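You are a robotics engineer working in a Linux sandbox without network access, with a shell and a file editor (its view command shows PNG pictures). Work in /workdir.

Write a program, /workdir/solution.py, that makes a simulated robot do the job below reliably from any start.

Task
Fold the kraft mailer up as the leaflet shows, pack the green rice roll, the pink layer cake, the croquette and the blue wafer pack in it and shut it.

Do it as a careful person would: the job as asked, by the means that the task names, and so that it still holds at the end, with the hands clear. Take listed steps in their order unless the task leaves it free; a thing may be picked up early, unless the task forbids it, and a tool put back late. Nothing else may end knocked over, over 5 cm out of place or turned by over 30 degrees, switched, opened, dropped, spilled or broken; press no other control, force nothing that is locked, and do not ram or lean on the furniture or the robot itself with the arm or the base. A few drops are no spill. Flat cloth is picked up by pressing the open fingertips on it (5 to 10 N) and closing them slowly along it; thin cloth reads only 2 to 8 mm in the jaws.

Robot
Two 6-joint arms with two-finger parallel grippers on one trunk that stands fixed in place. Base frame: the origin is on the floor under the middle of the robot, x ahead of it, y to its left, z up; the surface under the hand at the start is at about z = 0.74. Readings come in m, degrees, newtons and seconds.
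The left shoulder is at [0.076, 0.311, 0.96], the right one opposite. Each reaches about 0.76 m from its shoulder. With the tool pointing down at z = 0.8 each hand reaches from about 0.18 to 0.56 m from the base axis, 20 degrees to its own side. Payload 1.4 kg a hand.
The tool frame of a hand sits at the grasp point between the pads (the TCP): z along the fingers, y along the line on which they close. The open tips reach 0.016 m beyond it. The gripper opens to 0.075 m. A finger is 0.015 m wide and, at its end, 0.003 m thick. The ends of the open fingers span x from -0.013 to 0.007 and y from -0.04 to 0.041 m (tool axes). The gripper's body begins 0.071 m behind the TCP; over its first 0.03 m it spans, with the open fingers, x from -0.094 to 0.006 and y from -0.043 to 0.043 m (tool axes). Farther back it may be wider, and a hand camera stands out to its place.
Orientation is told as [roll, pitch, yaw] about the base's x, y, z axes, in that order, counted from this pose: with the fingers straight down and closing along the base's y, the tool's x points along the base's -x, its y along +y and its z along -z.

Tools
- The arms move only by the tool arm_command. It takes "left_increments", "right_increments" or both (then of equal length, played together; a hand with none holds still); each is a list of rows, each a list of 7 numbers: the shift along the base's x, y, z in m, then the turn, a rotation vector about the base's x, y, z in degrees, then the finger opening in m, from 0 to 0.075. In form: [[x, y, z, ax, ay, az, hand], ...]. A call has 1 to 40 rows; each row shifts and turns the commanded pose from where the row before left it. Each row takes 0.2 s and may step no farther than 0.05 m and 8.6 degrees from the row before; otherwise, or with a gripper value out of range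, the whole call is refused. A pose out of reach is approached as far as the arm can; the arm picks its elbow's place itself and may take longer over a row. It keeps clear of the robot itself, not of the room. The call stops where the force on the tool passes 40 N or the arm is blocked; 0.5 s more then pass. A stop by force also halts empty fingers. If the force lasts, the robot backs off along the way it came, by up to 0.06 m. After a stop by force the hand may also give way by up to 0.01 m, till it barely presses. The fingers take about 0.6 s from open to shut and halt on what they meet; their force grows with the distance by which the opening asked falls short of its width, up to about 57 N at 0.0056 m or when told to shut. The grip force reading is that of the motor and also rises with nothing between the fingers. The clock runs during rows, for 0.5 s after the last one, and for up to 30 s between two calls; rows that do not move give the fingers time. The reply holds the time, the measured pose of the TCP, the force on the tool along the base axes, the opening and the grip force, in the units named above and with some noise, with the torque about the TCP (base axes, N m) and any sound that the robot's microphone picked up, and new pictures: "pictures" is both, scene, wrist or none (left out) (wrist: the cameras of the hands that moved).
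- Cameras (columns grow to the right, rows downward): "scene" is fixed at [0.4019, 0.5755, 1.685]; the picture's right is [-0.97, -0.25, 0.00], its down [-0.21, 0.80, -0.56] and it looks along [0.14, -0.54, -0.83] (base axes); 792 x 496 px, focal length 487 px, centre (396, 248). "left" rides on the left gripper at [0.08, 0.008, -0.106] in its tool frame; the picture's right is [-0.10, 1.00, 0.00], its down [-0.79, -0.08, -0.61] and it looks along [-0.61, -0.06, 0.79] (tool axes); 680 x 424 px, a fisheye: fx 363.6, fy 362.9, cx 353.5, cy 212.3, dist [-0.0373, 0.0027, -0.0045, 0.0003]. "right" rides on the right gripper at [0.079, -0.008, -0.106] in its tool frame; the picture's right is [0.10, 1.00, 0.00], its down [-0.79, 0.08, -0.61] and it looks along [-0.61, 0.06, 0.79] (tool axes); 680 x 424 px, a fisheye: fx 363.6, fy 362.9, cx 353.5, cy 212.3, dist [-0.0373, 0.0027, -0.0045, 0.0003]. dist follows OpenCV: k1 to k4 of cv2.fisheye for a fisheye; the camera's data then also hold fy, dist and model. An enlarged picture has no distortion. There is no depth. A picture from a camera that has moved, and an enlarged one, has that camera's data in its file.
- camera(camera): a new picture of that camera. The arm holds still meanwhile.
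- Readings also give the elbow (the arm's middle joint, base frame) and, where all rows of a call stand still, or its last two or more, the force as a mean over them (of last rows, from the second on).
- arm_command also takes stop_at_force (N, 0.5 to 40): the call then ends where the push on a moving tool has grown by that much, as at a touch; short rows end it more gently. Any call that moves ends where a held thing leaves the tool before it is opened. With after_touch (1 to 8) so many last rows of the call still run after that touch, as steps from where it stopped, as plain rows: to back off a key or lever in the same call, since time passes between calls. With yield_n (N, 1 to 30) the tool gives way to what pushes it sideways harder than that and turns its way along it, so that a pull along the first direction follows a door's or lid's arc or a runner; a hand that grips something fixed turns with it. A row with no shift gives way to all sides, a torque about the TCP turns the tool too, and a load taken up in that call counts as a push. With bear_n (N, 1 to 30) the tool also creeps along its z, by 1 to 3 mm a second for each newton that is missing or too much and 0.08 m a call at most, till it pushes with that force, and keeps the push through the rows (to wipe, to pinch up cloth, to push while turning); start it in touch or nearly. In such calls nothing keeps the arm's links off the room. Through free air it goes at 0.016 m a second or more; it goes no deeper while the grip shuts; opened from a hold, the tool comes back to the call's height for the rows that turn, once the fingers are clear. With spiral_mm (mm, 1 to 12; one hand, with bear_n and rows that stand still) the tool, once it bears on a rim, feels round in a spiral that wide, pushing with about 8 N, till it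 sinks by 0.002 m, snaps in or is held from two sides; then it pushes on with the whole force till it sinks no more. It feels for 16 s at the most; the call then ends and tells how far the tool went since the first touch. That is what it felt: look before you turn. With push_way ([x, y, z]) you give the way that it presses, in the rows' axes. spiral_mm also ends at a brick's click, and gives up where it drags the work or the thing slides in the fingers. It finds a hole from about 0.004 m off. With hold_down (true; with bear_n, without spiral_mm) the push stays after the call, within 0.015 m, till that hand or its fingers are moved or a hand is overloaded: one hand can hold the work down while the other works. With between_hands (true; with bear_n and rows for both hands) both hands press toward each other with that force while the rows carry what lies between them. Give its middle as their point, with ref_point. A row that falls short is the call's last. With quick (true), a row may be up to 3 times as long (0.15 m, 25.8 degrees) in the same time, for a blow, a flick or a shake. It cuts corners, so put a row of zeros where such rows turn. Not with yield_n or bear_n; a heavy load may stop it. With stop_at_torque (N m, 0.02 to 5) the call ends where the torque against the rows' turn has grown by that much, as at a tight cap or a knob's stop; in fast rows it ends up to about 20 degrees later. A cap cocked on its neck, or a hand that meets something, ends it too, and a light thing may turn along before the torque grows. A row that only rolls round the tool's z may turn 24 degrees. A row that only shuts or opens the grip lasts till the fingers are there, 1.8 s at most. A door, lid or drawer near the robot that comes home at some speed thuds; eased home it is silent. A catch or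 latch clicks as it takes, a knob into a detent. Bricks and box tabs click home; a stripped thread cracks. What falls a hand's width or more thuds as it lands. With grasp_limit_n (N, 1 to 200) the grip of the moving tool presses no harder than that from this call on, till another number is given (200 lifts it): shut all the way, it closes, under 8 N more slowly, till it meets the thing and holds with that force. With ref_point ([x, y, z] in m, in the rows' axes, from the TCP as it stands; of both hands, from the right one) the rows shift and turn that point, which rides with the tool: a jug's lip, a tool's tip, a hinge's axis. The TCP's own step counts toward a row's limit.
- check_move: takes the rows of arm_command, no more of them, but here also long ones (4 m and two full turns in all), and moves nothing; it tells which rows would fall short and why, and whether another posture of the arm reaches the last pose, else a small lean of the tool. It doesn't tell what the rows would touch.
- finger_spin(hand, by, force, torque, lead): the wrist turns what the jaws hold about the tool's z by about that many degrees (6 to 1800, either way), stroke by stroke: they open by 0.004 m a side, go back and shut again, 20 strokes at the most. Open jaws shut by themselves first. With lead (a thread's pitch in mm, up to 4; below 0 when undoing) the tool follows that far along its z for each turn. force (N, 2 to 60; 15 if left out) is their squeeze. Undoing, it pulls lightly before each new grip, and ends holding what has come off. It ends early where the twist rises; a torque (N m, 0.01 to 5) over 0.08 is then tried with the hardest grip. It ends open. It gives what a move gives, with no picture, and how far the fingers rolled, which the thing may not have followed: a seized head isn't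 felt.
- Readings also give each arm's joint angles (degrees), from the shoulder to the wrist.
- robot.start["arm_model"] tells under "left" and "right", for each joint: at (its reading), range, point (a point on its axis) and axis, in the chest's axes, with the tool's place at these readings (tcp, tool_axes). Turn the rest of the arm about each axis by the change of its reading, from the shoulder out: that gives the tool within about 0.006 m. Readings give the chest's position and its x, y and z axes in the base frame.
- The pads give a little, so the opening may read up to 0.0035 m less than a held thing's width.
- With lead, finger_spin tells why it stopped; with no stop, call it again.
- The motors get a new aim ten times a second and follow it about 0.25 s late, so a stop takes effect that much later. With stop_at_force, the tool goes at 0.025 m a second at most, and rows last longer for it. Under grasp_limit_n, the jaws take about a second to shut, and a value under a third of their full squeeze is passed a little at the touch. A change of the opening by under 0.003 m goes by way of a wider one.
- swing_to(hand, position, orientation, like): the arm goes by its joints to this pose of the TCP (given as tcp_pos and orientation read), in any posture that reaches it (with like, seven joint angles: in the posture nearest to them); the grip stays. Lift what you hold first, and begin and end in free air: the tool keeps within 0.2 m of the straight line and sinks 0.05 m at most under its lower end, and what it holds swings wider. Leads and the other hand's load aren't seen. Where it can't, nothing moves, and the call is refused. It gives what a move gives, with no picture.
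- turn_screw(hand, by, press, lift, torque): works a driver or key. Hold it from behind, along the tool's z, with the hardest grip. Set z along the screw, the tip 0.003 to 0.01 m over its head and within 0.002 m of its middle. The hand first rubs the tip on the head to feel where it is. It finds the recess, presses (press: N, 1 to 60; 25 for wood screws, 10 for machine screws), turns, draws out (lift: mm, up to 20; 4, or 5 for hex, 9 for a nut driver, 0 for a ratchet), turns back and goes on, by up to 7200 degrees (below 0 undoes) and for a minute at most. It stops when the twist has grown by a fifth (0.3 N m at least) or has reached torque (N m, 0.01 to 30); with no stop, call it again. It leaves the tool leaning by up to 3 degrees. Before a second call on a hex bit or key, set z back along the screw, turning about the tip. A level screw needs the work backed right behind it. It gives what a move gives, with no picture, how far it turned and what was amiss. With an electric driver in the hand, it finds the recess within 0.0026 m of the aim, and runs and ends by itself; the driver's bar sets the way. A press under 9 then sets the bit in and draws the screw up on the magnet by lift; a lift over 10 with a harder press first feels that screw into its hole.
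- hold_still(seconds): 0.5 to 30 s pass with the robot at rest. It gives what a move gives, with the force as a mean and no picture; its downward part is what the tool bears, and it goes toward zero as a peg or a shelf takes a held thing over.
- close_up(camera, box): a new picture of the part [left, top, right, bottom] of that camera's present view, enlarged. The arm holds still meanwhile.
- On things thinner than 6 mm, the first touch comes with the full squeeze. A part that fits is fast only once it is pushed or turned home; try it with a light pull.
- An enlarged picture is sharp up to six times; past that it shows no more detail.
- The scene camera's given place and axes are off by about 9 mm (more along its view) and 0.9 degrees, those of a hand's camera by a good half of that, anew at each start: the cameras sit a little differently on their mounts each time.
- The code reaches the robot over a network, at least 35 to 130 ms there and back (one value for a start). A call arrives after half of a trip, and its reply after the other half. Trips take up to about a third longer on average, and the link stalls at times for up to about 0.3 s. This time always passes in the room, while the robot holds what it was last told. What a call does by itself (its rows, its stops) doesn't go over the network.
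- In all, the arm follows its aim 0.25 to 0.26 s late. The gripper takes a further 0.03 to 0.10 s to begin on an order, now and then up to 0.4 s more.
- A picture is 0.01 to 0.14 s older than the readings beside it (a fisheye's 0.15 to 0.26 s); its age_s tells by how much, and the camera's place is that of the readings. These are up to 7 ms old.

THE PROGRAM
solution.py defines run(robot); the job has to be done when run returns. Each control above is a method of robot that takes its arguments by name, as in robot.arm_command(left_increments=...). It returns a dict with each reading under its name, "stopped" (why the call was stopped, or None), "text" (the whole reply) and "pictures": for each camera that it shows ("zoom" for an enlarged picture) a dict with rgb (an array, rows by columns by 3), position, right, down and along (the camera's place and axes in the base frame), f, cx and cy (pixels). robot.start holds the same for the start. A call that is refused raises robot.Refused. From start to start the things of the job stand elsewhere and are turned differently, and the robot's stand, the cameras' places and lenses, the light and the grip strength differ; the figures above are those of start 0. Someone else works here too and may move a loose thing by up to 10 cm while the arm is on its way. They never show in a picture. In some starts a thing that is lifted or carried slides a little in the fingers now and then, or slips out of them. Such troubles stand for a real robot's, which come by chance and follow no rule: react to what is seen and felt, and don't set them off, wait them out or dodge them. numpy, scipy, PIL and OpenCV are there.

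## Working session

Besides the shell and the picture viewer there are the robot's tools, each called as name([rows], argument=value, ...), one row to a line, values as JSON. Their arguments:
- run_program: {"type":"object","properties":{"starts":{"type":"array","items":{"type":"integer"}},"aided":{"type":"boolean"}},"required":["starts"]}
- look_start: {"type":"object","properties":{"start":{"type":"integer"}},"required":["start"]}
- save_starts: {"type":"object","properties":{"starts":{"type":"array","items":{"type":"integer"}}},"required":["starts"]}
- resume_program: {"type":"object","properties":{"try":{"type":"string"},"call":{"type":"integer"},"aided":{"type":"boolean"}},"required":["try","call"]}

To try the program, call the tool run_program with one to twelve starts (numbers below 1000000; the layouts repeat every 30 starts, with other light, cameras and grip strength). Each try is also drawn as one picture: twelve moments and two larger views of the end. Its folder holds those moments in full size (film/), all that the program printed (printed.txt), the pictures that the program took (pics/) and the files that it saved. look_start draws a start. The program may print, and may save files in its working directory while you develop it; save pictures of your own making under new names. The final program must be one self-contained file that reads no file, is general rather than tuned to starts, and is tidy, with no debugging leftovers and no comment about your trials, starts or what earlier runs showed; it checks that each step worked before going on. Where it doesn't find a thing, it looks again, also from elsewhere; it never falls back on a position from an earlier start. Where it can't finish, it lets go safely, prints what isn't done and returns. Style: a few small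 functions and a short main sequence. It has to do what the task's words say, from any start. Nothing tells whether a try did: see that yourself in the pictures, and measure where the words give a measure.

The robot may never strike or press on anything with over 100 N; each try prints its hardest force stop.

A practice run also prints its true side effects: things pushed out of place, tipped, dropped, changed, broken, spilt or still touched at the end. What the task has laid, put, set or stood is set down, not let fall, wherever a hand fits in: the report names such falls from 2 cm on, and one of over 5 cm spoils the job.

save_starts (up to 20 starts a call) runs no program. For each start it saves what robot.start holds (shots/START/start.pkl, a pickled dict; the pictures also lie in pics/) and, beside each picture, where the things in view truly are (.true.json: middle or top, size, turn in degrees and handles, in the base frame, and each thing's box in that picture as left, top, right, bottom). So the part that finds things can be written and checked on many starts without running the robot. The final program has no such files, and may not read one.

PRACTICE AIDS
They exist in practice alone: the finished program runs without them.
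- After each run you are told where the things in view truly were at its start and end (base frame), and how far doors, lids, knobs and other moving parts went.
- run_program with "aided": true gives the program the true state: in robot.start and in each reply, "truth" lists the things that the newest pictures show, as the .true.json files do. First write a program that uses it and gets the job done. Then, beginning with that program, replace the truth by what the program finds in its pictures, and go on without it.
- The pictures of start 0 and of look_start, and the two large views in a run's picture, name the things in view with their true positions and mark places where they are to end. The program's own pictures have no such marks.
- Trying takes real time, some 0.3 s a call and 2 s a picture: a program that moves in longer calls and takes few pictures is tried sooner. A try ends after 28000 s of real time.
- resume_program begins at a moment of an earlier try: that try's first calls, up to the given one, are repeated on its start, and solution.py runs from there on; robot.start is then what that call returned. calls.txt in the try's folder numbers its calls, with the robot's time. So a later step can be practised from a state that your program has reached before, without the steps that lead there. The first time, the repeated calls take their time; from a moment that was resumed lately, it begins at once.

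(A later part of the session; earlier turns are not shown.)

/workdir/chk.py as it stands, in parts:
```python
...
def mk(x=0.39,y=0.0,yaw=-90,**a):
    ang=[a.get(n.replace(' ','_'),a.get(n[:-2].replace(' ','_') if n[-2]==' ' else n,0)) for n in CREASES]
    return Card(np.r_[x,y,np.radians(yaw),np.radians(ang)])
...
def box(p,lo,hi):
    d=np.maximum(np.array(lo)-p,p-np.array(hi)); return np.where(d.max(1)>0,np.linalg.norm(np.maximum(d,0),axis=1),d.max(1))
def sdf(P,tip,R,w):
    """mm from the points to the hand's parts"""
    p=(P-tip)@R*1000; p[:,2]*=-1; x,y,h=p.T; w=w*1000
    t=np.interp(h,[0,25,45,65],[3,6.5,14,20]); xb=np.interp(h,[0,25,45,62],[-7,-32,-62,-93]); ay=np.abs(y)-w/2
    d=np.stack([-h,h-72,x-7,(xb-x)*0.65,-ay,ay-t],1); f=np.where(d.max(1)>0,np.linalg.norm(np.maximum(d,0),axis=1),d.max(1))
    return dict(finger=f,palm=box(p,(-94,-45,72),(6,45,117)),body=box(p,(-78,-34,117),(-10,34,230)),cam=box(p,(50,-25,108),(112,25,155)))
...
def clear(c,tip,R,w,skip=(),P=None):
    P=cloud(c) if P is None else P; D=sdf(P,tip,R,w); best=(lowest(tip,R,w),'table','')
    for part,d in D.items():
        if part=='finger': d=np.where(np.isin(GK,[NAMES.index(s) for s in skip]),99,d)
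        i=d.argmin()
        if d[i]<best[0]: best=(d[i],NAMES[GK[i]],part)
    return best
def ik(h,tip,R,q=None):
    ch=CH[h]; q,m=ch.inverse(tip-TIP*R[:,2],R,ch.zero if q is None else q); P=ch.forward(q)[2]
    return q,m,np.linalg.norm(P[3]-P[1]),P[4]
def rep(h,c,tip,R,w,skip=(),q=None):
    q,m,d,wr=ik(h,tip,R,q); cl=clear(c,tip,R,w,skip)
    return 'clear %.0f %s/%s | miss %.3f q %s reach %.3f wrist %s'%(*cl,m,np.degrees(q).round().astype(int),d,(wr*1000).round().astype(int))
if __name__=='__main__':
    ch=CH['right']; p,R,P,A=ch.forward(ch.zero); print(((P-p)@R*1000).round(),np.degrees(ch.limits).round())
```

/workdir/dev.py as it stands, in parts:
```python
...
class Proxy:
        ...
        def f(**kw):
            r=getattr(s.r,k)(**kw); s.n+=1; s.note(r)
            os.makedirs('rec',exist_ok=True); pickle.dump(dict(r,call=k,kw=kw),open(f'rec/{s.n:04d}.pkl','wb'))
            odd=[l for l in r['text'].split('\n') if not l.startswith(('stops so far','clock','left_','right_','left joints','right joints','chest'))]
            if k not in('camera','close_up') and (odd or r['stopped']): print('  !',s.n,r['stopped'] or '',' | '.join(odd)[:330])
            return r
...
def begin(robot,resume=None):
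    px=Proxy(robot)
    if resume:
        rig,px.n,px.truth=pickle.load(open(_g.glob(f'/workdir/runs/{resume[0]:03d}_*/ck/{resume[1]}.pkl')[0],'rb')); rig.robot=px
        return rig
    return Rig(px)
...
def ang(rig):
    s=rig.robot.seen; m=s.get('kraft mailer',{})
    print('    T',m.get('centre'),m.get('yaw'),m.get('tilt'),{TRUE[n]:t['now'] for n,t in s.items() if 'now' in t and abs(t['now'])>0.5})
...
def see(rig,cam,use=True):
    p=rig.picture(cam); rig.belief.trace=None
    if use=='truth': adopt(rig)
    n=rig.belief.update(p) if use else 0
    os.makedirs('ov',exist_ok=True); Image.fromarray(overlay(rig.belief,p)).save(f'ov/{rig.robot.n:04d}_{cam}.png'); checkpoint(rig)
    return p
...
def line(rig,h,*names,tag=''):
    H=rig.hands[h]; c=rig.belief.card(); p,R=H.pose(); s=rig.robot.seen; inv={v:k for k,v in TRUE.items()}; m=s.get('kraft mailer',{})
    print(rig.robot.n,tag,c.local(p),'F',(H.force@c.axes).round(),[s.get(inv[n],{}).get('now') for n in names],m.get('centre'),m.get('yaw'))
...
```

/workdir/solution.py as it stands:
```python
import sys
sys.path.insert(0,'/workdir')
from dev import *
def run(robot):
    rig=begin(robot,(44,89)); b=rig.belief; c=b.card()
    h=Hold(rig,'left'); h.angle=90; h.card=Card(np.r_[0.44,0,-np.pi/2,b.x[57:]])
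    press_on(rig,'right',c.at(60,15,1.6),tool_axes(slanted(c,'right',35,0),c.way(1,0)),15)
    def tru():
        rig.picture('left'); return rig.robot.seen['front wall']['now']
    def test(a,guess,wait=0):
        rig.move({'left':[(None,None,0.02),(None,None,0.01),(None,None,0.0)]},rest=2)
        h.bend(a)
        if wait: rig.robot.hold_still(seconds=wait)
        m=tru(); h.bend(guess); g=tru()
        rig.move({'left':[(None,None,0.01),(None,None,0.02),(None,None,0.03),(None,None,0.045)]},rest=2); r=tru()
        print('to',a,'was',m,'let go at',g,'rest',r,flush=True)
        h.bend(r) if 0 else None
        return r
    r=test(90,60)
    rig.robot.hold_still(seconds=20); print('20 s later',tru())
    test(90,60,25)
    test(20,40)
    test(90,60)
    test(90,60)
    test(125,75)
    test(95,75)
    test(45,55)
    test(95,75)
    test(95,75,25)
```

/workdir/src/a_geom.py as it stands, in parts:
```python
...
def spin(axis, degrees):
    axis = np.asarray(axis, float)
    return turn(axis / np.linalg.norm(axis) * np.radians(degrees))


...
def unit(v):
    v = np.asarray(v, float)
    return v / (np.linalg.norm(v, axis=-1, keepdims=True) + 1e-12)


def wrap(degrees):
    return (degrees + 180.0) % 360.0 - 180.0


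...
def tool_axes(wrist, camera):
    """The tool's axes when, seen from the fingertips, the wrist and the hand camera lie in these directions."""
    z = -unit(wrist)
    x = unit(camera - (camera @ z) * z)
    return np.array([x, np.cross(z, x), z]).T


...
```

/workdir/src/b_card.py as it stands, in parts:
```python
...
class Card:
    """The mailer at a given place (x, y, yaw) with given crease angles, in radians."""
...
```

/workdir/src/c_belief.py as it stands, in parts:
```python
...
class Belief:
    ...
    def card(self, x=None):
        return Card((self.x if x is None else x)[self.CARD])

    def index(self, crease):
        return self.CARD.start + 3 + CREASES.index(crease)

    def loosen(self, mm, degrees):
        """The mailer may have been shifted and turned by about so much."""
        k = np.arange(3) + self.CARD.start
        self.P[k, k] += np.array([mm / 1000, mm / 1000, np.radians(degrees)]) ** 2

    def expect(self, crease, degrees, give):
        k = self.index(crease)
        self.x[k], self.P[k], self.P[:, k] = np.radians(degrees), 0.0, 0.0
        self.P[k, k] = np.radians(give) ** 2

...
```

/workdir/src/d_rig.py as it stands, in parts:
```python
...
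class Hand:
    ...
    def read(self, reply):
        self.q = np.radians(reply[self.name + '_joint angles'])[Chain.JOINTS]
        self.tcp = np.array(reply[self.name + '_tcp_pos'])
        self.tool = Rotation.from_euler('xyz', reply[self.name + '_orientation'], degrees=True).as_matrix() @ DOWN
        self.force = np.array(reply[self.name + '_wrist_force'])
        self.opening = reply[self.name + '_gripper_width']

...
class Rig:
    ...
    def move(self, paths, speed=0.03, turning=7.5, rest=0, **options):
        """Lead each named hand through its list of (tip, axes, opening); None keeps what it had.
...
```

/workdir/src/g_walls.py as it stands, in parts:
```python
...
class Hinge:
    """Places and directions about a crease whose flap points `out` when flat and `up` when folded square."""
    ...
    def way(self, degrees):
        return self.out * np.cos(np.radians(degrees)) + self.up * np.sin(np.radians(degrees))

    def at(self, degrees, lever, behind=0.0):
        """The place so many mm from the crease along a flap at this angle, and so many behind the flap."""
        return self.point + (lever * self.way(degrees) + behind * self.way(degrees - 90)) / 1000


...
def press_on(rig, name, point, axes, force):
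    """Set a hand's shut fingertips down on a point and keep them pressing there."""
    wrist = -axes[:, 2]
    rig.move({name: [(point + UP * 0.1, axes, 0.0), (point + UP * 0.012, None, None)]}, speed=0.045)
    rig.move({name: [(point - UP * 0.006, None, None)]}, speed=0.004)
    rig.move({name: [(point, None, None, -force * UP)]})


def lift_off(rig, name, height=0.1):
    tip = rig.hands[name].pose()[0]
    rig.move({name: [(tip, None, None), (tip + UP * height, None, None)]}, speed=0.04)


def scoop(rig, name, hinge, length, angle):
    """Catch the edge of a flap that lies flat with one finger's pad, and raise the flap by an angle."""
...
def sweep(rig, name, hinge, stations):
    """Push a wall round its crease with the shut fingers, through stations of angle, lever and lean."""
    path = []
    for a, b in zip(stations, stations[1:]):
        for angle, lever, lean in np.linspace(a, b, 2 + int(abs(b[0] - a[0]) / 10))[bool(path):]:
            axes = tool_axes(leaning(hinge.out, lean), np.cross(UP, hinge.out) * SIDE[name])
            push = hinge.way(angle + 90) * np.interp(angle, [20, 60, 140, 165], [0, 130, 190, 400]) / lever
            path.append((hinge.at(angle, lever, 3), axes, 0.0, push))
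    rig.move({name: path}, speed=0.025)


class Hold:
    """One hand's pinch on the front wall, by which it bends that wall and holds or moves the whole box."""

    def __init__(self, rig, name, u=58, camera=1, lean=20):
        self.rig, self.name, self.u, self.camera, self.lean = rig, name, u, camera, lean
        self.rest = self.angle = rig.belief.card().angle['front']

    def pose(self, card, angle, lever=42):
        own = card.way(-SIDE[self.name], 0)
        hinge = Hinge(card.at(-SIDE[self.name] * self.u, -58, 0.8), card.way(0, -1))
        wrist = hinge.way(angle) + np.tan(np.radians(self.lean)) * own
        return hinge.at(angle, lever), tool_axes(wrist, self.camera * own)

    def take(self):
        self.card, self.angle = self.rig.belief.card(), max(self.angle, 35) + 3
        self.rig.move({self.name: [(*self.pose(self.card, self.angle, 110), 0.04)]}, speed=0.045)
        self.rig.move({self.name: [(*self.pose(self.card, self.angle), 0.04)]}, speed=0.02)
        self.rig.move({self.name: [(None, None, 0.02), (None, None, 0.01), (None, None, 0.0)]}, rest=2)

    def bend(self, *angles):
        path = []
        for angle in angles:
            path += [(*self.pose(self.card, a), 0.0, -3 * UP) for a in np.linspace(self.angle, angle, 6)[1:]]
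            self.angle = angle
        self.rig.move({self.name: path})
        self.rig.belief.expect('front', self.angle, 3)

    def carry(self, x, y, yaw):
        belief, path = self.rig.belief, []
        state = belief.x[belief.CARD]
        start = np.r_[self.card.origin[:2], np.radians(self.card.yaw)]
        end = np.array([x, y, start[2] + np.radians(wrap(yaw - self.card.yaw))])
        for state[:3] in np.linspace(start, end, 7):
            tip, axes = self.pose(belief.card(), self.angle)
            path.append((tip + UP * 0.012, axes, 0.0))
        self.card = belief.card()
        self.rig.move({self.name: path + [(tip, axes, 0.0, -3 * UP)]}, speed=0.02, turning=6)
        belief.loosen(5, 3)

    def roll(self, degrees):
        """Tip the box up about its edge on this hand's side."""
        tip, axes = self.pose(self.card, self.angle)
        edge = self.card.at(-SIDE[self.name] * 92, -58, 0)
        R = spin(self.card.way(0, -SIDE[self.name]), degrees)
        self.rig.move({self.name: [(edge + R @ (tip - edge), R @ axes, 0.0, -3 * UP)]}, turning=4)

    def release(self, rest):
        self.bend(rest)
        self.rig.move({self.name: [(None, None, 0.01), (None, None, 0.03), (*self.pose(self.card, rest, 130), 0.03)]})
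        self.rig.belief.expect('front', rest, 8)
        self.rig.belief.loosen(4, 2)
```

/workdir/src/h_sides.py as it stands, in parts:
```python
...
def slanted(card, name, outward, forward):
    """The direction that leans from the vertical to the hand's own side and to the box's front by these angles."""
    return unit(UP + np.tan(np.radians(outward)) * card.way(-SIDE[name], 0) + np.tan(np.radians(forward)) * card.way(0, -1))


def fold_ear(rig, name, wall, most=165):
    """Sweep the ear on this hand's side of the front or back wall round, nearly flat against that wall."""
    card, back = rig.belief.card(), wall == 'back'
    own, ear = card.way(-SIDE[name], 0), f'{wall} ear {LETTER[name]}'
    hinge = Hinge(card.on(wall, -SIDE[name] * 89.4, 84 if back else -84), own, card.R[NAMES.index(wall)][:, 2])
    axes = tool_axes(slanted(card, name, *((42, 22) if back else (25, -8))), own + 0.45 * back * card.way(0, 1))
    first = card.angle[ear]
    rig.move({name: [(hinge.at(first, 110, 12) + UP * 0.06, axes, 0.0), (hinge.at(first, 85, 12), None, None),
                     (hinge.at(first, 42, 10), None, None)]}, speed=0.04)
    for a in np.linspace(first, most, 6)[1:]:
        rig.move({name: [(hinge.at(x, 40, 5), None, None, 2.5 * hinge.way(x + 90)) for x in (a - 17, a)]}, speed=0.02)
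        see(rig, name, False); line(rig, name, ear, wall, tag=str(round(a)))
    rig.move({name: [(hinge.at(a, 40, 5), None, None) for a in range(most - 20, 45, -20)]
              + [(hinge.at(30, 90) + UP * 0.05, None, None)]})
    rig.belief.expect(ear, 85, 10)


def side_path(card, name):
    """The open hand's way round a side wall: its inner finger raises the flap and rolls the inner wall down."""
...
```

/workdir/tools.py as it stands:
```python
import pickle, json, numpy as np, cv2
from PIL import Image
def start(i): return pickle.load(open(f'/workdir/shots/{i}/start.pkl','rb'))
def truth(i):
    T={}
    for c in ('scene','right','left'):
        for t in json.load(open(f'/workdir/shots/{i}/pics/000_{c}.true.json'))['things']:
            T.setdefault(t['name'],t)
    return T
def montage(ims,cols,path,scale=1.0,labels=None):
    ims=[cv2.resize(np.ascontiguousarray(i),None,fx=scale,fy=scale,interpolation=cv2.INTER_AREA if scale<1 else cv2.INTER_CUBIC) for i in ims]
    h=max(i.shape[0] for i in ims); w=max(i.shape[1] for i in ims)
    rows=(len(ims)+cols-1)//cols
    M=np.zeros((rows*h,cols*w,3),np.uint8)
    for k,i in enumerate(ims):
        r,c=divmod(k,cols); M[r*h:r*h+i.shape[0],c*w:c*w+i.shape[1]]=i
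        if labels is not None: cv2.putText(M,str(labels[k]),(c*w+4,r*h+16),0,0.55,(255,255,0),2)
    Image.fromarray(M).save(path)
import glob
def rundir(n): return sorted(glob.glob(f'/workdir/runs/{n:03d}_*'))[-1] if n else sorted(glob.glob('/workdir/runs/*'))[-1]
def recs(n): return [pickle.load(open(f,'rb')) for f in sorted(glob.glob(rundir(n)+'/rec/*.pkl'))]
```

View /workdir/tmp/v.png

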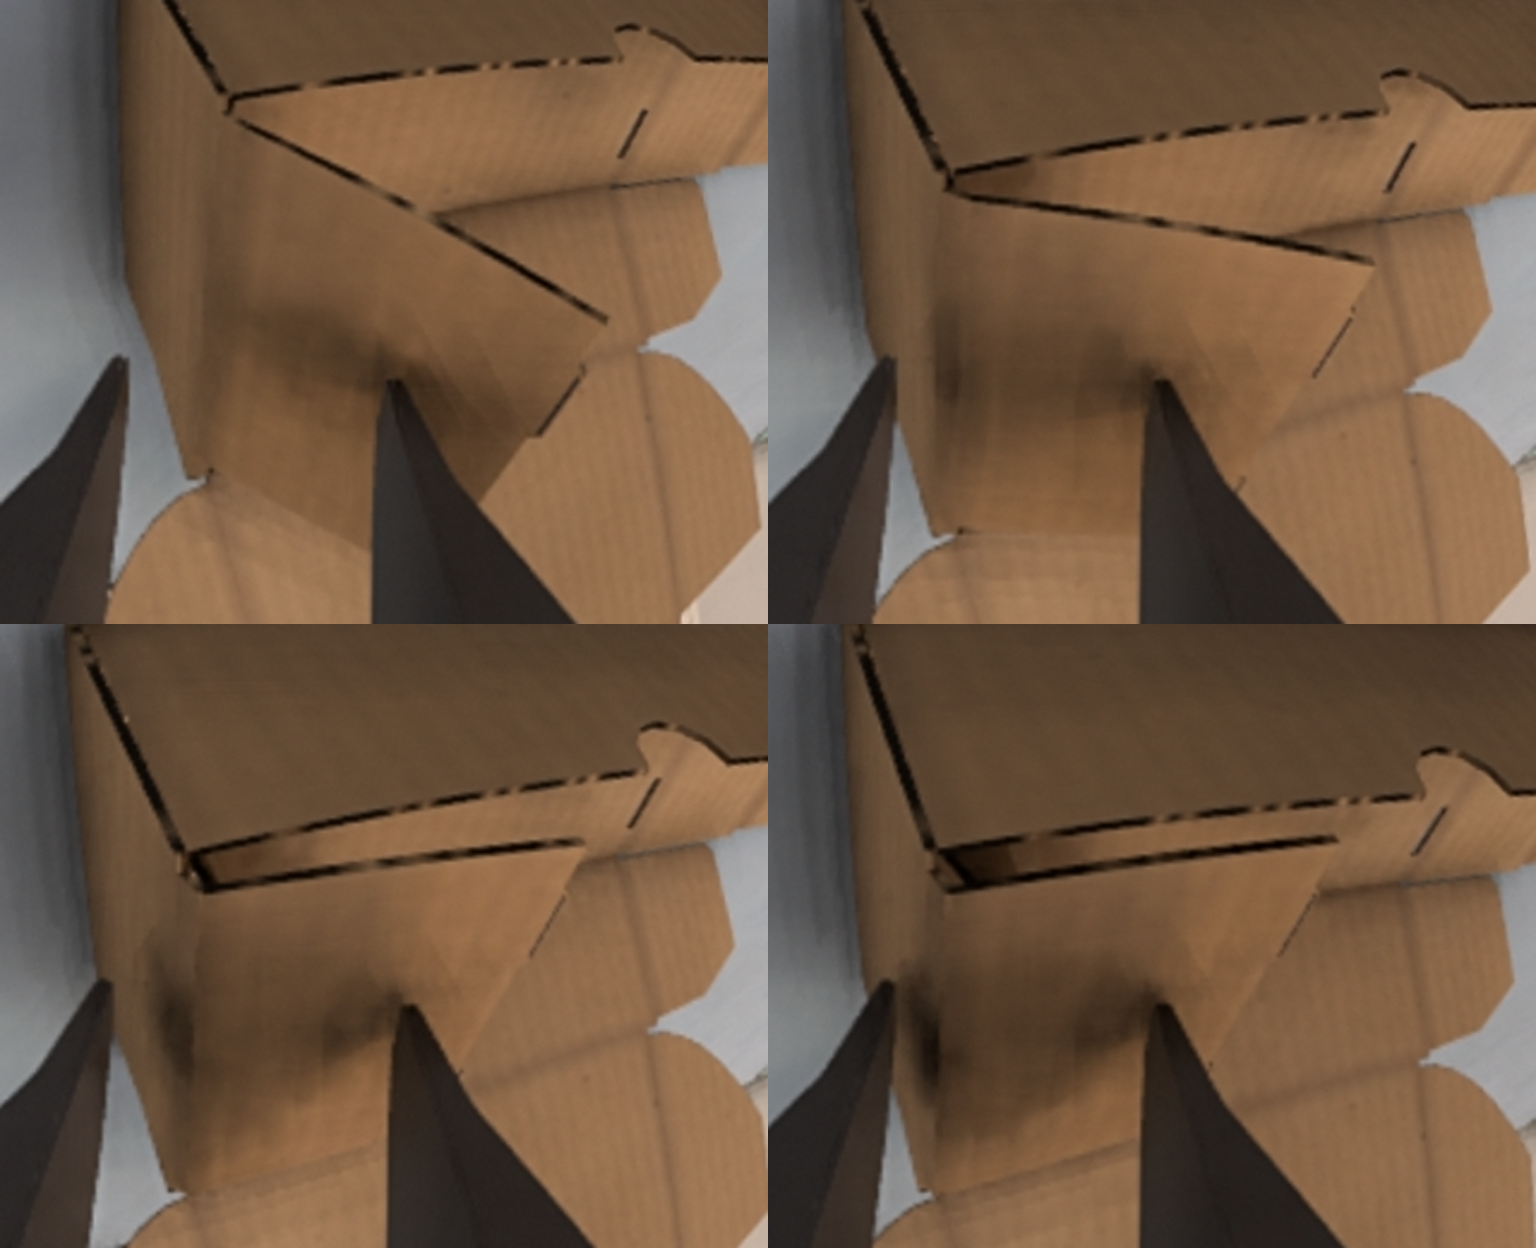

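```bash
cd /workdir; for n in 38 43 44; do echo "--- $n"; cat runs/0${n}_*/solution.py | tail -n +4; done; tail -30 runs/043_*/printed.txt | cut -c1-200
```

```text
--- 38
def run(robot):
    rig=begin(robot,(32,28)); b=rig.belief
    c=b.card(); out=c.way(0,-1); hinge=Hinge(c.at(30,-58,0.8),out)
    press_on(rig,'left',c.at(30,15,1.6),tool_axes(leaning(-out,45),-c.way(1,0)),20)
    say(rig,'left')
    b.loosen(2,0.5); see(rig,'right'); c=b.card(); hinge=Hinge(c.at(30,-58,0.8),c.way(0,-1))
    scoop(rig,'right',hinge,61,55)
    b.expect('front',20,10); b.loosen(2,0.5); see(rig,'right'); ang(rig); print(b.card().angle['front'],b.doubt('front'))
    st=[(8,80,40),(12,45,40),(60,45,40),(90,45,35),(120,45,30),(140,45,25),(155,45,20)]
    for a in zip(st,st[1:]):
        sweep(rig,'right',hinge,a); see(rig,'right',False); line(rig,'right','front',tag=str(a[1]))
    sweep(rig,'right',hinge,[(155,45,20),(60,45,30),(45,80,30)])
    b.expect('front',82,10); b.loosen(2,0.5); see(rig,'right'); ang(rig); print(b.card().angle['front'],b.doubt('front'))
--- 43
def run(robot):
    rig=begin(robot,(38,32)); b=rig.belief
    c=b.card(); hinge=Hinge(c.at(30,-58,0.8),c.way(0,-1))
    scoop(rig,'right',hinge,61,70)
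    b.expect('front',25,10); b.loosen(2,0.5); see(rig,'right'); ang(rig); print(b.card().angle['front'],b.doubt('front'))
    c=b.card(); out=c.way(0,1); cam=-c.way(1,0)
    rig.move({'right':[(c.at(30,-130,90),None,None)]})
    lift_off(rig,'left')
    rig.move({'left':[(c.at(0,300,90),tool_axes(leaning(out,5),cam),0.04)]},speed=0.045)
    press_on(rig,'right',c.at(0,-28,1.6),tool_axes(leaning(-out,45),cam),20)
    say(rig,'right')
    b.loosen(2,0.5); see(rig,'left'); c=b.card(); hinge=Hinge(c.at(0,58,0.8),c.way(0,1)); ang(rig)
    scoop(rig,'left',hinge,232.7,60)
    b.expect('back',15,10); b.expect('lid',0,3); b.loosen(2,0.5); see(rig,'left'); ang(rig); print(b.card().angle['back'],b.doubt('back'))
    sweep(rig,'left',hinge,[(25,260,55),(8,255,55),(10,210,55),(55,210,55),(70,170,55),(75,45,50),(120,45,30)])
    st=[(120,45,30),(140,45,25),(155,45,20),(170,45,20),(70,45,35),(55,80,45)]
    for a in zip(st,st[1:]):
        sweep(rig,'left',hinge,a); see(rig,'left',False); line(rig,'left','back','lid','tuck',tag=str(a[1]))
    see(rig,'scene',False); ang(rig)
--- 44
def run(robot):
    rig=begin(robot,(43,65)); b=rig.belief; c=b.card()
    b.expect('back',80,6); b.expect('lid',0,3)
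    for n in 'LR': b.expect('back ear '+n,-6,4)
    rig.move({'left':[(c.at(0,200,120),None,None),(np.array([0.36,0.33,0.98]),tool_axes(UP,LEFT),0.075)]},speed=0.045)
    lift_off(rig,'right',0.05)
    b.loosen(2,0.5); see(rig,'left'); see(rig,'right'); ang(rig); print({k:round(v) for k,v in b.card().angle.items() if abs(v)>2})
    h=Hold(rig,'right',40,-1,0); h.take(); say(rig,'right'); see(rig,'right',False); ang(rig)
    h.bend(105,90); say(rig,'right'); see(rig,'right',False); ang(rig)
    h.carry(0.44,0.0,-75); say(rig,'right'); see(rig,'left'); ang(rig); c=b.card(); print(c.origin*1000,c.yaw)
    h.release(55); see(rig,'right');  see(rig,'left'); ang(rig); c=b.card(); print(c.origin*1000,c.yaw,c.angle['front'])
    rig.move({'right':[(np.array([0.36,-0.25,0.95]),tool_axes(UP,-LEFT),0.075)]},speed=0.045)
    h=Hold(rig,'left'); h.take(); h.bend(90); h.carry(0.44,0.0,-90); say(rig,'left'); see(rig,'right'); ang(rig); c=b.card(); print(c.origin*1000,c.yaw)
    see(rig,'scene',False)
   scoop 0 38
   scoop 1 2
    T [0.367, -0.072, 0.741] -10.0 0 {'front': 33.8, 'back ear R': 0.7, 'wing R': 1.0}
32.56352758728766 0.9329314773963794
46  r tip [  1.  -26.4  -1.6] aim [ -0.  -28.    1.6] rot [ 0.8 -0.1  0.1] F [ 3.2  0.4 14.4] w 0.0 
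    T [0.369, -0.068, 0.741] -9.0 0 {'front': 32.4}
   scoop 0 1
    T [0.369, -0.068, 0.741] -9.0 0 {'front': 32.4, 'back': 12.0, 'tuck': 1.2, 'back ear R': 0.7}
11.68246416903137 0.779093901897106
56 (140, 45, 25) [-3.7 18.5 34.7] F [-6.  5.  4.] [138.5, 1.6, None] [0.369, -0.068, 0.741] -9.0
58 (155, 45, 20) [-3.8 15.9 30.7] F [-3.  3.  8.] [143.3, -2.4, None] [0.369, -0.068, 0.741] -9.0
60 (170, 45, 20) [-5.1 14.8 27.3] F [-3.  4. 10.] [147.1, -8.5, None] [0.369, -0.068, 0.741] -9.0
62 (70, 45, 35) [-2.5 63.  50.9] F [ 6. -3. -2.] [82.9, -0.2, None] [0.369, -0.068, 0.741] -9.0
64 (55, 80, 45) [ -2.6 100.   69. ] F [-1. -1.  0.] [78.5, -0.2, 0.8] [0.369, -0.068, 0.741] -9.0
    T [0.369, -0.068, 0.741] -9.0 0 {'front': 32.4, 'back': 78.5, 'wing R': 0.9, 'tuck': 0.8, 'back ear L': -6.5}
```

```bash
cd /workdir; python3 - <<'EOF'
import re
s=open('src/g_walls.py').read()
s=s.replace("np.interp(angle, [20, 60, 140, 165], [0, 130, 190, 400]) / lever","np.interp(angle, [20, 60, 135, 165], [0, 130, 190, 600]) / lever")
open('src/g_walls.py','w').write(s)
EOF
cat > solution.py <<'EOF'
import sys
sys.path.insert(0,'/workdir')
from dev import *
def run(robot):
    rig=begin(robot,(38,32)); b=rig.belief
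    c=b.card(); hinge=Hinge(c.at(30,-58,0.8),c.way(0,-1))
    scoop(rig,'right',hinge,61,70)
    b.expect('front',30,10); b.loosen(2,0.5); see(rig,'right'); ang(rig); c=b.card(); hinge=Hinge(c.at(30,-58,0.8),c.way(0,-1))
    sweep(rig,'right',hinge,[(18,85,45),(20,48,45),(60,48,40),(90,48,35),(120,48,30)])
    st=[(120,48,30),(140,48,25),(155,48,20),(170,48,20),(180,48,20),(75,48,35),(65,85,35)]
    for a in zip(st,st[1:]):
        sweep(rig,'right',hinge,a); see(rig,'right',False); line(rig,'right','front','front ear L','front ear R',tag=str(a[1]))
    see(rig,'scene',False); ang(rig)
EOF
```

```text
(no output)
```

resume_program(try="038_start15", call=32, aided=true)

```text
start 15: the program ran to its end; ended at 95 s after 22 calls; force stops 0; side effects: order box is still touched; picture: runs/048_start15/film.png
truly, at the start (base frame, m): kraft mailer middle [0.432, 0.083, 0.741], turned -72.0 degrees; green rice roll middle [0.443, 0.393, 0.754], turned -84.0 degrees; kraft mailer inside top [0.436, 0.085, 0.742], turned -72.0 degrees; pink layer cake middle [0.523, 0.396, 0.754], turned -93.0 degrees; croquette middle [0.41, -0.343, 0.754], turned 159.0 degrees; blue wafer pack middle [0.385, -0.419, 0.753], turned 168.0 degrees; kraft mailer left outer wall middle [0.394, 0.2, 0.741], turned to -0.0 degrees (shut 90.0, open 0.0); kraft mailer left front ear middle [0.313, 0.166, 0.741], turned to -0.0 degrees (shut 90.0, open 0.0); kraft mailer left wall top middle [0.384, 0.232, 0.741], turned to 0.0 degrees (shut 90.0, open 0.0); kraft mailer left inner wall middle [0.374, 0.263, 0.741], turned to 0.0 degrees (shut 90.0, open 0.0); kraft mailer right front ear middle [0.384, -0.053, 0.741], turned to -0.0 degrees (shut 90.0, open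 0.0); kraft mailer front wall middle [0.348, 0.056, 0.741], turned to 0.0 degrees (shut 90.0, open 0.0); kraft mailer left back ear middle [0.48, 0.22, 0.741], turned to 0.0 degrees (shut 90.0, open 0.0); kraft mailer back wall middle [0.517, 0.111, 0.741], turned to -0.0 degrees (shut 90.0, open 0.0); kraft mailer right wall top middle [0.48, -0.065, 0.741], turned to 0.0 degrees (shut 90.0, open 0.0); kraft mailer right inner wall middle [0.49, -0.096, 0.741], turned to 0.0 degrees (shut 90.0, open 0.0)
truly, at the end (base frame, m): kraft mailer middle [0.367, -0.072, 0.741], turned -10.0 degrees; green rice roll middle [0.443, 0.393, 0.754], turned -84.0 degrees; kraft mailer inside top [0.368, -0.068, 0.742], turned -10.0 degrees; pink layer cake middle [0.523, 0.396, 0.754], turned -93.0 degrees; croquette middle [0.41, -0.343, 0.754], turned 159.0 degrees; blue wafer pack middle [0.385, -0.419, 0.753], turned 168.0 degrees; kraft mailer back wall middle [0.382, 0.016, 0.741], turned to 0.1 degrees (shut 90.0, open 0.0); kraft mailer front wall middle [0.357, -0.128, 0.772], turned to 91.5 degrees (shut 90.0, open 0.0); kraft mailer right outer wall middle [0.488, -0.093, 0.741], turned to 0.0 degrees (shut 90.0, open 0.0); kraft mailer right back ear middle [0.495, -0.005, 0.741], turned to 0.7 degrees (shut 90.0, open 0.0); kraft mailer right front ear middle [0.463, -0.163, 0.771], turned to -38.6 degrees (shut 90.0, open 0.0); kraft mailer right wall top middle [0.521, -0.098, 0.741], turned to -0.0 degrees (shut 90.0, open 0.0); kraft mailer lid middle [0.397, 0.102, 0.741], turned to -0.1 degrees (shut 90.0, open 0.0); kraft mailer right inner wall middle [0.554, -0.104, 0.741], turned to 0.0 degrees (shut 90.0, open 0.0); kraft mailer left front ear middle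 [0.247, -0.126, 0.771], turned to -38.6 degrees (shut 90.0, open 0.0); kraft mailer right lid wing middle [0.503, 0.086, 0.741], turned to 1.0 degrees (shut 90.0, open 0.0)
truly, parts that move: kraft mailer left outer wall turns from 90 (shut) to 0 (open) degrees: -0 at the start, -0 to -0 on the way, 0 at the end; kraft mailer left front ear turns from 90 (shut) to 0 (open) degrees: -0 at the start, -76 to -0 on the way, -38.6 at the end; kraft mailer left wall top turns from 90 (shut) to 0 (open) degrees: 0 at the start, 0 to 0 on the way, 0 at the end; kraft mailer left inner wall turns from 90 (shut) to 0 (open) degrees: 0 at the start, 0 to 0 on the way, 0 at the end; kraft mailer right front ear turns from 90 (shut) to 0 (open) degrees: -0 at the start, -76 to 0.3 on the way, -38.6 at the end; kraft mailer front wall turns from 90 (shut) to 0 (open) degrees: 0 at the start, 0 to 164.3 on the way, 91.5 at the end; kraft mailer left back ear turns from 90 (shut) to 0 (open) degrees: 0 at the start, 0 to 0.4 on the way, 0.4 at the end; kraft mailer back wall turns from 90 (shut) to 0 (open) degrees: -0 at the start, -0 to 0.1 on the way, 0.1 at the end
   scoop 0 36
   scoop 1 2
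    T [0.367, -0.072, 0.741] -10.0 0 {'front': 33.7, 'back ear R': 0.7, 'wing R': 1.0}
43 (140, 48, 25) [ 27.9 -19.4  35.1] F [-5. -4.  5.] [138.9, -2.0, -2.0] [0.367, -0.072, 0.741] -10.0
45 (155, 48, 20) [ 27.4 -14.6  28.7] F [-0. -5. 10.] [147.2, -17.7, -17.7] [0.367, -0.072, 0.741] -10.0
47 (170, 48, 20) [ 26.2 -12.6  20.9] F [-2. -4. 15.] [156.8, -47.4, -47.4] [0.367, -0.072, 0.741] -10.0
49 (180, 48, 20) [ 26.1 -10.7  14. ] F [-0. -2. 18.] [164.3, -76.0, -76.0] [0.367, -0.072, 0.741] -10.0
51 (75, 48, 35) [ 29.5 -64.   54.9] F [1. 1. 1.] [91.6, -38.6, -38.6] [0.367, -0.072, 0.741] -10.0
53 (65, 85, 35) [ 30.9 -91.9  82.9] F [ 4.  2. -2.] [91.5, -38.6, -38.6] [0.367, -0.072, 0.741] -10.0
    T [0.367, -0.072, 0.741] -10.0 0 {'front': 91.5, 'back ear R': 0.7, 'front ear R': -38.6, 'front ear L': -38.6, 'wing R': 1.0}
```

```bash
cd /workdir; python3 - <<'EOF'
s=open('src/g_walls.py').read()
i=s.index('class Hold:')
s=s[:i]+'''class Hold:
    """One hand's pinch on a panel, by which it bends that panel's creases and holds or moves the whole box.

    The point and the directions of the wrist and of the hand camera are given in the flat blank.
    """

    def __init__(self, rig, name, panel, point, wrist, camera):
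        self.rig, self.name, self.panel = rig, name, panel
        self.point, self.wrist, self.camera = np.array(point, float), unit([*wrist, 0]), unit([*camera, 0])

    def pose(self, card, off=0.0):
        R = card.R[NAMES.index(self.panel)]
        return card.on(self.panel, *(self.point + off * self.wrist[:2])), tool_axes(R @ self.wrist, R @ self.camera)

    def take(self):
        card = self.rig.belief.card()
        self.rig.move({self.name: [(*self.pose(card, 70), 0.04)]}, speed=0.045)
        self.rig.move({self.name: [(*self.pose(card), 0.04)]}, speed=0.02)
        self.shut()

    def shut(self):
        self.rig.move({self.name: [(None, None, 0.02), (None, None, 0.01), (None, None, 0.0)]}, rest=2)

    def lead(self, end, lift=0.0, force=3.0):
        """Move the hand as its panel moves when the mailer goes over to another state."""
        belief, k = self.rig.belief, NAMES.index(self.panel)
        cards = [Card(state) for state in np.linspace(belief.x[belief.CARD], end, 7)]
        tip, axes = self.rig.hands[self.name].aim
        tip, axes = (tip - cards[0].t[k]) @ cards[0].R[k], cards[0].R[k].T @ axes
        path = [(card.R[k] @ tip + card.t[k], card.R[k] @ axes, 0.0, -force * UP) for card in cards]
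        lifted = [(tip + UP * lift, axes, 0.0) for tip, axes, _, _ in path] if lift else path[1:-1]
        self.rig.move({self.name: lifted + path[-1:]}, speed=0.02, turning=6)

    def bend(self, angles, force=3.0):
        belief = self.rig.belief
        end = belief.x.copy()
        end[[belief.index(crease) for crease in angles]] = np.radians(list(angles.values()))
        self.lead(end[belief.CARD], force=force)
        for crease, angle in angles.items():
            belief.expect(crease, angle, 3)
        belief.loosen(3, 1.5)

    def carry(self, x, y, yaw):
        belief = self.rig.belief
        end = belief.x[belief.CARD].copy()
        end[:3] = x, y, end[2] + np.radians(wrap(yaw - np.degrees(end[2])))
        self.lead(end, lift=0.012)
        belief.x[belief.CARD] = end
        belief.loosen(5, 3)

    def roll(self, degrees, force=3.0):
        """Tip the box by so much about its edge on this hand's side."""
        card = self.rig.belief.card()
        (tip, axes), edge = self.rig.hands[self.name].aim, card.at(-SIDE[self.name] * 92, 0, 0)
        R = spin(card.way(0, -SIDE[self.name]), degrees)
        self.rig.move({self.name: [(edge + R @ (tip - edge), R @ axes, 0.0, -force * UP)]}, turning=4)

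    def release(self):
        tip, axes = self.rig.hands[self.name].aim
        self.rig.move({self.name: [(None, None, width) for width in (0.004, 0.008, 0.014, 0.022, 0.03)]
                       + [(tip - 0.08 * axes[:, 2], None, None)]})
        self.rig.belief.loosen(3, 1.5)


def front_hold(rig, name):
    u = -SIDE[name]
    return Hold(rig, name, 'front', (u * 58, -100), (u * 0.36, -1), (u, 0))


def flatten_front(rig, name, force):
    """With the outer finger of the hand that pinches it, press the front wall nearly flat and let it rise again."""
    card, gap = rig.belief.card(), 0.04
    hinge = Hinge(card.at(-SIDE[name] * 58, -58, 0.8), card.way(0, -1))
    axes = tool_axes(slanted(card, name, 20, 25), card.way(-SIDE[name], 0))
    across = axes[:, 1] * np.sign(axes[:, 1] @ card.way(0, 1)) * gap / 2

    def pad(angle, push):
        return hinge.at(angle, 48, 2) + across, axes, gap, push * hinge.way(angle + 90)

    rig.move({name: [pad(88, 0), pad(100, 2), pad(115, 3), pad(130, 4), pad(145, 8), pad(155, force - 2), pad(163, force)]},
             speed=0.015, rest=1)
    see(rig, name, False); line(rig, name, 'front', 'front ear L', 'front ear R')
    rig.move({name: [pad(145, 4), pad(130, 0), pad(115, 0), pad(100, 0), pad(90, 0), pad(80, 0), pad(70, 0)]})
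    rig.belief.expect('front', 88, 6)
    for side in 'LR':
        rig.belief.expect('front ear ' + side, -28, 12)
    rig.belief.loosen(3, 1.5)
'''
open('src/g_walls.py','w').write(s)
s=open('chk.py').read()
s=s.replace("if __name__","""def handpts(tip,R,w):
    P=[]
    for lo,hi in (((-94,-45,72),(6,45,117)),((-78,-34,117),(-10,34,230)),((50,-25,108),(112,25,155))):
        P.append(np.stack(np.meshgrid(*[np.linspace(a,b,7) for a,b in zip(lo,hi)]),-1).reshape(-1,3))
    for h in np.linspace(0,62,8):
        for x in np.linspace(np.interp(h,[0,25,45,62],[-7,-32,-62,-93]),7,5):
            for s in(-1,1): P.append([[x,s*(w*500+np.interp(h,[0,25,45,65],[3,6.5,14,20])),h]])
    return tip+(np.vstack(P)*[1,1,-1]/1000)@R.T
def apart(a,b):
    return min(min(d.min() for d in sdf(handpts(*p[:3]),*q[:3]).values()) for p,q in((a,b),(b,a)))
if __name__""")
open('chk.py','w').write(s)
EOF
cat > t8.py <<'EOF'
from chk import *
class R_: pass
for x in (0.40,0.44):
  print('x',x)
  c=mk(x,0,-90,front=90,back=70)
  press=(c.at(55,25,1.6),tool_axes(slanted(c,'right',35,0),c.way(1,0)),0.0)
  print('press',rep('right',c,*press,skip=('base',)))
  name='left'; gap=0.04
  hinge = Hinge(c.at(-58, -58, 0.8), c.way(0, -1)); axes = tool_axes(slanted(c, name, 20, 25), c.way(-1, 0))
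  across = axes[:, 1] * np.sign(axes[:, 1] @ c.way(0, 1)) * gap / 2
  for a,e in ((90,0),(120,0),(145,-15),(162,-65)):
    cc=mk(x,0,-90,front=a,back=70,front_ear=e); p=(hinge.at(a,48,2)+across,axes,gap)
    print(a,rep('left',cc,*p,skip=('front',)),'apart %.0f'%apart(p,press),'| press',clear(cc,*press,skip=('base',)))
  for back in (55,70,90):
    cc=mk(x,0,-90,front=90,back=back,front_ear=89,back_ear=82)
    h=Hold(None,'left','back ear L',(-125.4,88),(-1,1),(-1,-1)); f=front_hold(None,'right')
    for off,w in ((70,0.04),(0,0.04),(0,0)):
        p=(*h.pose(cc,off),w); print('ear',back,off,rep('left',cc,*p,skip=('back ear L',)),'apart %.0f'%apart(p,(*f.pose(cc),0)))
  for p in side_path(cc,'right'):
    print('side apart %.0f'%apart(p,(*h.pose(cc),0)),ik('right',*p[:2])[1:3])
EOF
python3 t8.py
```

```text
x 0.4
press clear 8 back ear R/palm | miss 0.000 q [ 26  42 104  17  59 -59] reach 0.365 wrist [ 459 -107  928]
90 clear 21 front ear L/finger | miss 0.000 q [ 46  18 131   0  94 -49] reach 0.267 wrist [303  49 987] apart 38 | press (np.float64(8.098551668547069), 'back ear R', 'palm')
120 clear 23 front ear L/finger | miss 0.000 q [ 43  22 127   0  93 -52] reach 0.283 wrist [328  50 981] apart 26 | press (np.float64(8.098551668547069), 'back ear R', 'palm')
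145 clear 23 front ear L/finger | miss 0.000 q [ 41  26 125  -2  92 -53] reach 0.291 wrist [345  51 968] apart 15 | press (np.float64(8.098551668547069), 'back ear R', 'palm')
162 clear 14 base/finger | miss 0.000 q [ 40  29 124  -4  91 -54] reach 0.295 wrist [352  51 955] apart 8 | press (np.float64(7.755185045152602), 'front ear R', 'palm')
ear 55 70 clear 59 wing L/finger | miss 0.000 q [26 35 84 51 89 20] reach 0.423 wrist [ 482   98 1049] apart 70
ear 55 0 clear 8 wing L/finger | miss 0.000 q [26 43 86 40 89 20] reach 0.417 wrist [493  91 980] apart 56
ear 55 0 clear 11 wing L/finger | miss 0.000 q [26 43 86 40 89 20] reach 0.417 wrist [493  91 980] apart 56
ear 70 70 clear 52 front ear L/finger | miss 0.000 q [ 31  19 112  25  97  22] reach 0.338 wrist [ 400   96 1044] apart 43
ear 70 0 clear 8 wing L/finger | miss 0.000 q [ 30  32 110  14  97  21] reach 0.346 wrist [430  90 981] apart 44
ear 70 0 clear 11 wing L/finger | miss 0.000 q [ 30  32 110  14  97  21] reach 0.346 wrist [430  90 981] apart 44
ear 90 70 clear 18 front ear L/finger | miss 0.000 q [ 41  10 141 -11 112  24] reach 0.230 wrist [ 299   95 1006] apart 37
ear 90 0 clear 8 wing L/finger | miss 0.000 q [ 36  27 133 -21 109  21] reach 0.260 wrist [349  91 957] apart 37
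ear 90 0 clear 2 front ear L/finger | miss 0.000 q [ 36  27 133 -21 109  21] reach 0.260 wrist [349  91 957] apart 37
side apart 291 (np.float64(1.4865903787679532e-06), np.float64(0.35741195949036353))
side apart 255 (np.float64(4.074521901890364e-06), np.float64(0.3504850838932627))
side apart 237 (np.float64(3.1624052376590868e-06), np.float64(0.3284021598040498))
side apart 211 (np.float64(1.7457287078292045e-06), np.float64(0.30336654216411485))
side apart 179 (np.float64(1.0945037361029559e-06), np.float64(0.26682390701830194))
side apart 144 (np.float64(5.096220348348594e-07), np.float64(0.2675276352355794))
side apart 121 (np.float64(6.426202551680452e-07), np.float64(0.27347782197637294))
side apart 107 (np.float64(1.1916478295838614e-06), np.float64(0.2747978995597847))
side apart 104 (np.float64(3.416729031444409e-06), np.float64(0.2709717268237866))
side apart 108 (np.float64(2.185495452692792e-06), np.float64(0.2820971890135718))
side apart 99 (np.float64(7.296135960829398e-07), np.float64(0.300752578354154))
side apart 92 (np.float64(3.5819736556840203e-07), np.float64(0.3157477303835455))
x 0.44
press clear 8 back ear R/palm | miss 0.000 q [ 24  48  91  25  58 -62] reach 0.403 wrist [ 500 -108  927]
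90 clear 21 front ear L/finger | miss 0.000 q [ 41  23 124   2  92 -53] reach 0.295 wrist [345  51 987] apart 38 | press (np.float64(8.098551668547069), 'back ear R', 'palm')
120 clear 23 front ear L/finger | miss 0.000 q [ 39  27 119   3  90 -56] reach 0.312 wrist [370  52 981] apart 26 | press (np.float64(8.098551668547069), 'back ear R', 'palm')
145 clear 23 front ear L/finger | miss 0.000 q [ 37  31 117   2  90 -57] reach 0.322 wrist [386  53 968] apart 15 | press (np.float64(8.098551668547069), 'back ear R', 'palm')
162 clear 14 base/finger | miss 0.000 q [ 37  34 116   0  89 -57] reach 0.326 wrist [394  53 955] apart 8 | press (np.float64(7.755185045152593), 'front ear R', 'palm')
ear 55 70 clear 59 wing L/finger | miss 0.000 q [23 43 69 56 89 17] reach 0.457 wrist [ 522  100 1049] apart 70
ear 55 0 clear 8 wing L/finger | miss 0.000 q [24 51 71 46 89 18] reach 0.452 wrist [534  92 980] apart 56
ear 55 0 clear 11 wing L/finger | miss 0.000 q [24 51 71 46 89 18] reach 0.452 wrist [534  92 980] apart 56
ear 70 70 clear 52 front ear L/finger | miss 0.000 q [ 28  26 102  28  96  20] reach 0.370 wrist [ 441   98 1044] apart 43
ear 70 0 clear 8 wing L/finger | miss 0.000 q [27 38 99 19 96 19] reach 0.380 wrist [470  92 981] apart 44
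ear 70 0 clear 11 wing L/finger | miss 0.000 q [27 38 99 19 96 19] reach 0.380 wrist [470  92 981] apart 44
ear 90 70 clear 18 front ear L/finger | miss 0.000 q [ 36  15 134 -10 109  20] reach 0.259 wrist [ 340   98 1006] apart 37
ear 90 0 clear 8 wing L/finger | miss 0.000 q [ 32  31 125 -19 107  18] reach 0.292 wrist [390  93 957] apart 37
ear 90 0 clear 2 front ear L/finger | miss 0.000 q [ 32  31 125 -19 107  18] reach 0.292 wrist [390  93 957] apart 37
side apart 291 (np.float64(2.1979232568585977e-06), np.float64(0.39659220795037453))
side apart 255 (np.float64(3.009912509650797e-06), np.float64(0.39033445706674974))
side apart 237 (np.float64(3.090179962629282e-06), np.float64(0.36791714066309306))
side apart 211 (np.float64(1.1555325988455831e-06), np.float64(0.3428106219026113))
side apart 179 (np.float64(6.494316052263667e-07), np.float64(0.3051189091016625))
side apart 144 (np.float64(3.5193815024597596e-07), np.float64(0.30330775795992204))
side apart 121 (np.float64(4.306104349586289e-07), np.float64(0.30865348674654897))
side apart 107 (np.float64(7.836159685140175e-07), np.float64(0.30987707417625276))
side apart 104 (np.float64(1.9210089654736385e-06), np.float64(0.30649027758753034))
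side apart 108 (np.float64(1.1603130525100498e-06), np.float64(0.31664101460830457))
side apart 99 (np.float64(5.393753309430902e-07), np.float64(0.3336065371651036))
side apart 92 (np.float64(1.9772622357753626e-05), np.float64(0.3472155005167965))
```

```bash
cd /workdir; python3 - <<'EOF'
s=open('src/g_walls.py').read()
s=s.replace("(u * 58, -100), (u * 0.36, -1)","(u * 66, -100), (u * 0.47, -1)").replace("card.at(-SIDE[name] * 58, -58, 0.8), card.way(0, -1))\n    axes = tool_axes(slanted(card, name, 20, 25)","card.at(-SIDE[name] * 66, -58, 0.8), card.way(0, -1))\n    axes = tool_axes(slanted(card, name, 27, 25)")
open('src/g_walls.py','w').write(s)
s=open('src/h_sides.py').read()
s=s.replace("""    for a in np.linspace(first, most, 6)[1:]:
        rig.move({name: [(hinge.at(x, 40, 5), None, None, 2.5 * hinge.way(x + 90)) for x in (a - 17, a)]}, speed=0.02)
        see(rig, name, False); line(rig, name, ear, wall, tag=str(round(a)))
""","""    rig.move({name: [(hinge.at(a, 40, 5) - UP * np.interp(a, [70, 130], [0, 0.012 * back]), None, None, 2.5 * hinge.way(a + 90))
                     for a in np.linspace(first, most, 11)[1:]]}, speed=0.02)
    see(rig, name, False); line(rig, name, ear, wall)
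""").replace("most=165","most=168")
open('src/h_sides.py','w').write(s)
EOF
cat > solution.py <<'EOF'
import sys
sys.path.insert(0,'/workdir')
from dev import *
def est(rig): c=rig.belief.card(); print('    E',c.origin[:2]*1000,round(c.yaw,1),{k:round(v) for k,v in c.angle.items() if abs(v)>2})
def run(robot):
    rig=begin(robot,(44,81)); b=rig.belief
    rig.move({'right':[(np.array([0.36,-0.25,0.95]),tool_axes(UP,-LEFT),0.075)]},speed=0.045)
    h=front_hold(rig,'left'); h.take(); h.bend({'front':90}); h.carry(0.42,0.0,-90); b.expect('back',72,6); see(rig,'right'); ang(rig); est(rig)
    c=b.card()
    press_on(rig,'right',c.at(60,18,1.6),tool_axes(slanted(c,'right',30,0),c.way(1,0)),15)
    flatten_front(rig,'left',12.5); see(rig,'left'); ang(rig); est(rig)
    rig.move({'left':[(*h.pose(b.card()),0.04)]}); h.shut(); h.bend({'front':90})
    lift_off(rig,'right'); rig.move({'right':[(np.array([0.36,-0.25,0.95]),tool_axes(UP,-LEFT),0.075)]},speed=0.045)
    see(rig,'right'); ang(rig); est(rig)
    for w in ('back','front'):
        fold_ear(rig,'right',w); b.expect('back',66,8); b.loosen(2,1); see(rig,'right'); ang(rig); est(rig)
    see(rig,'scene',False)
EOF
```

```text
(no output)
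```

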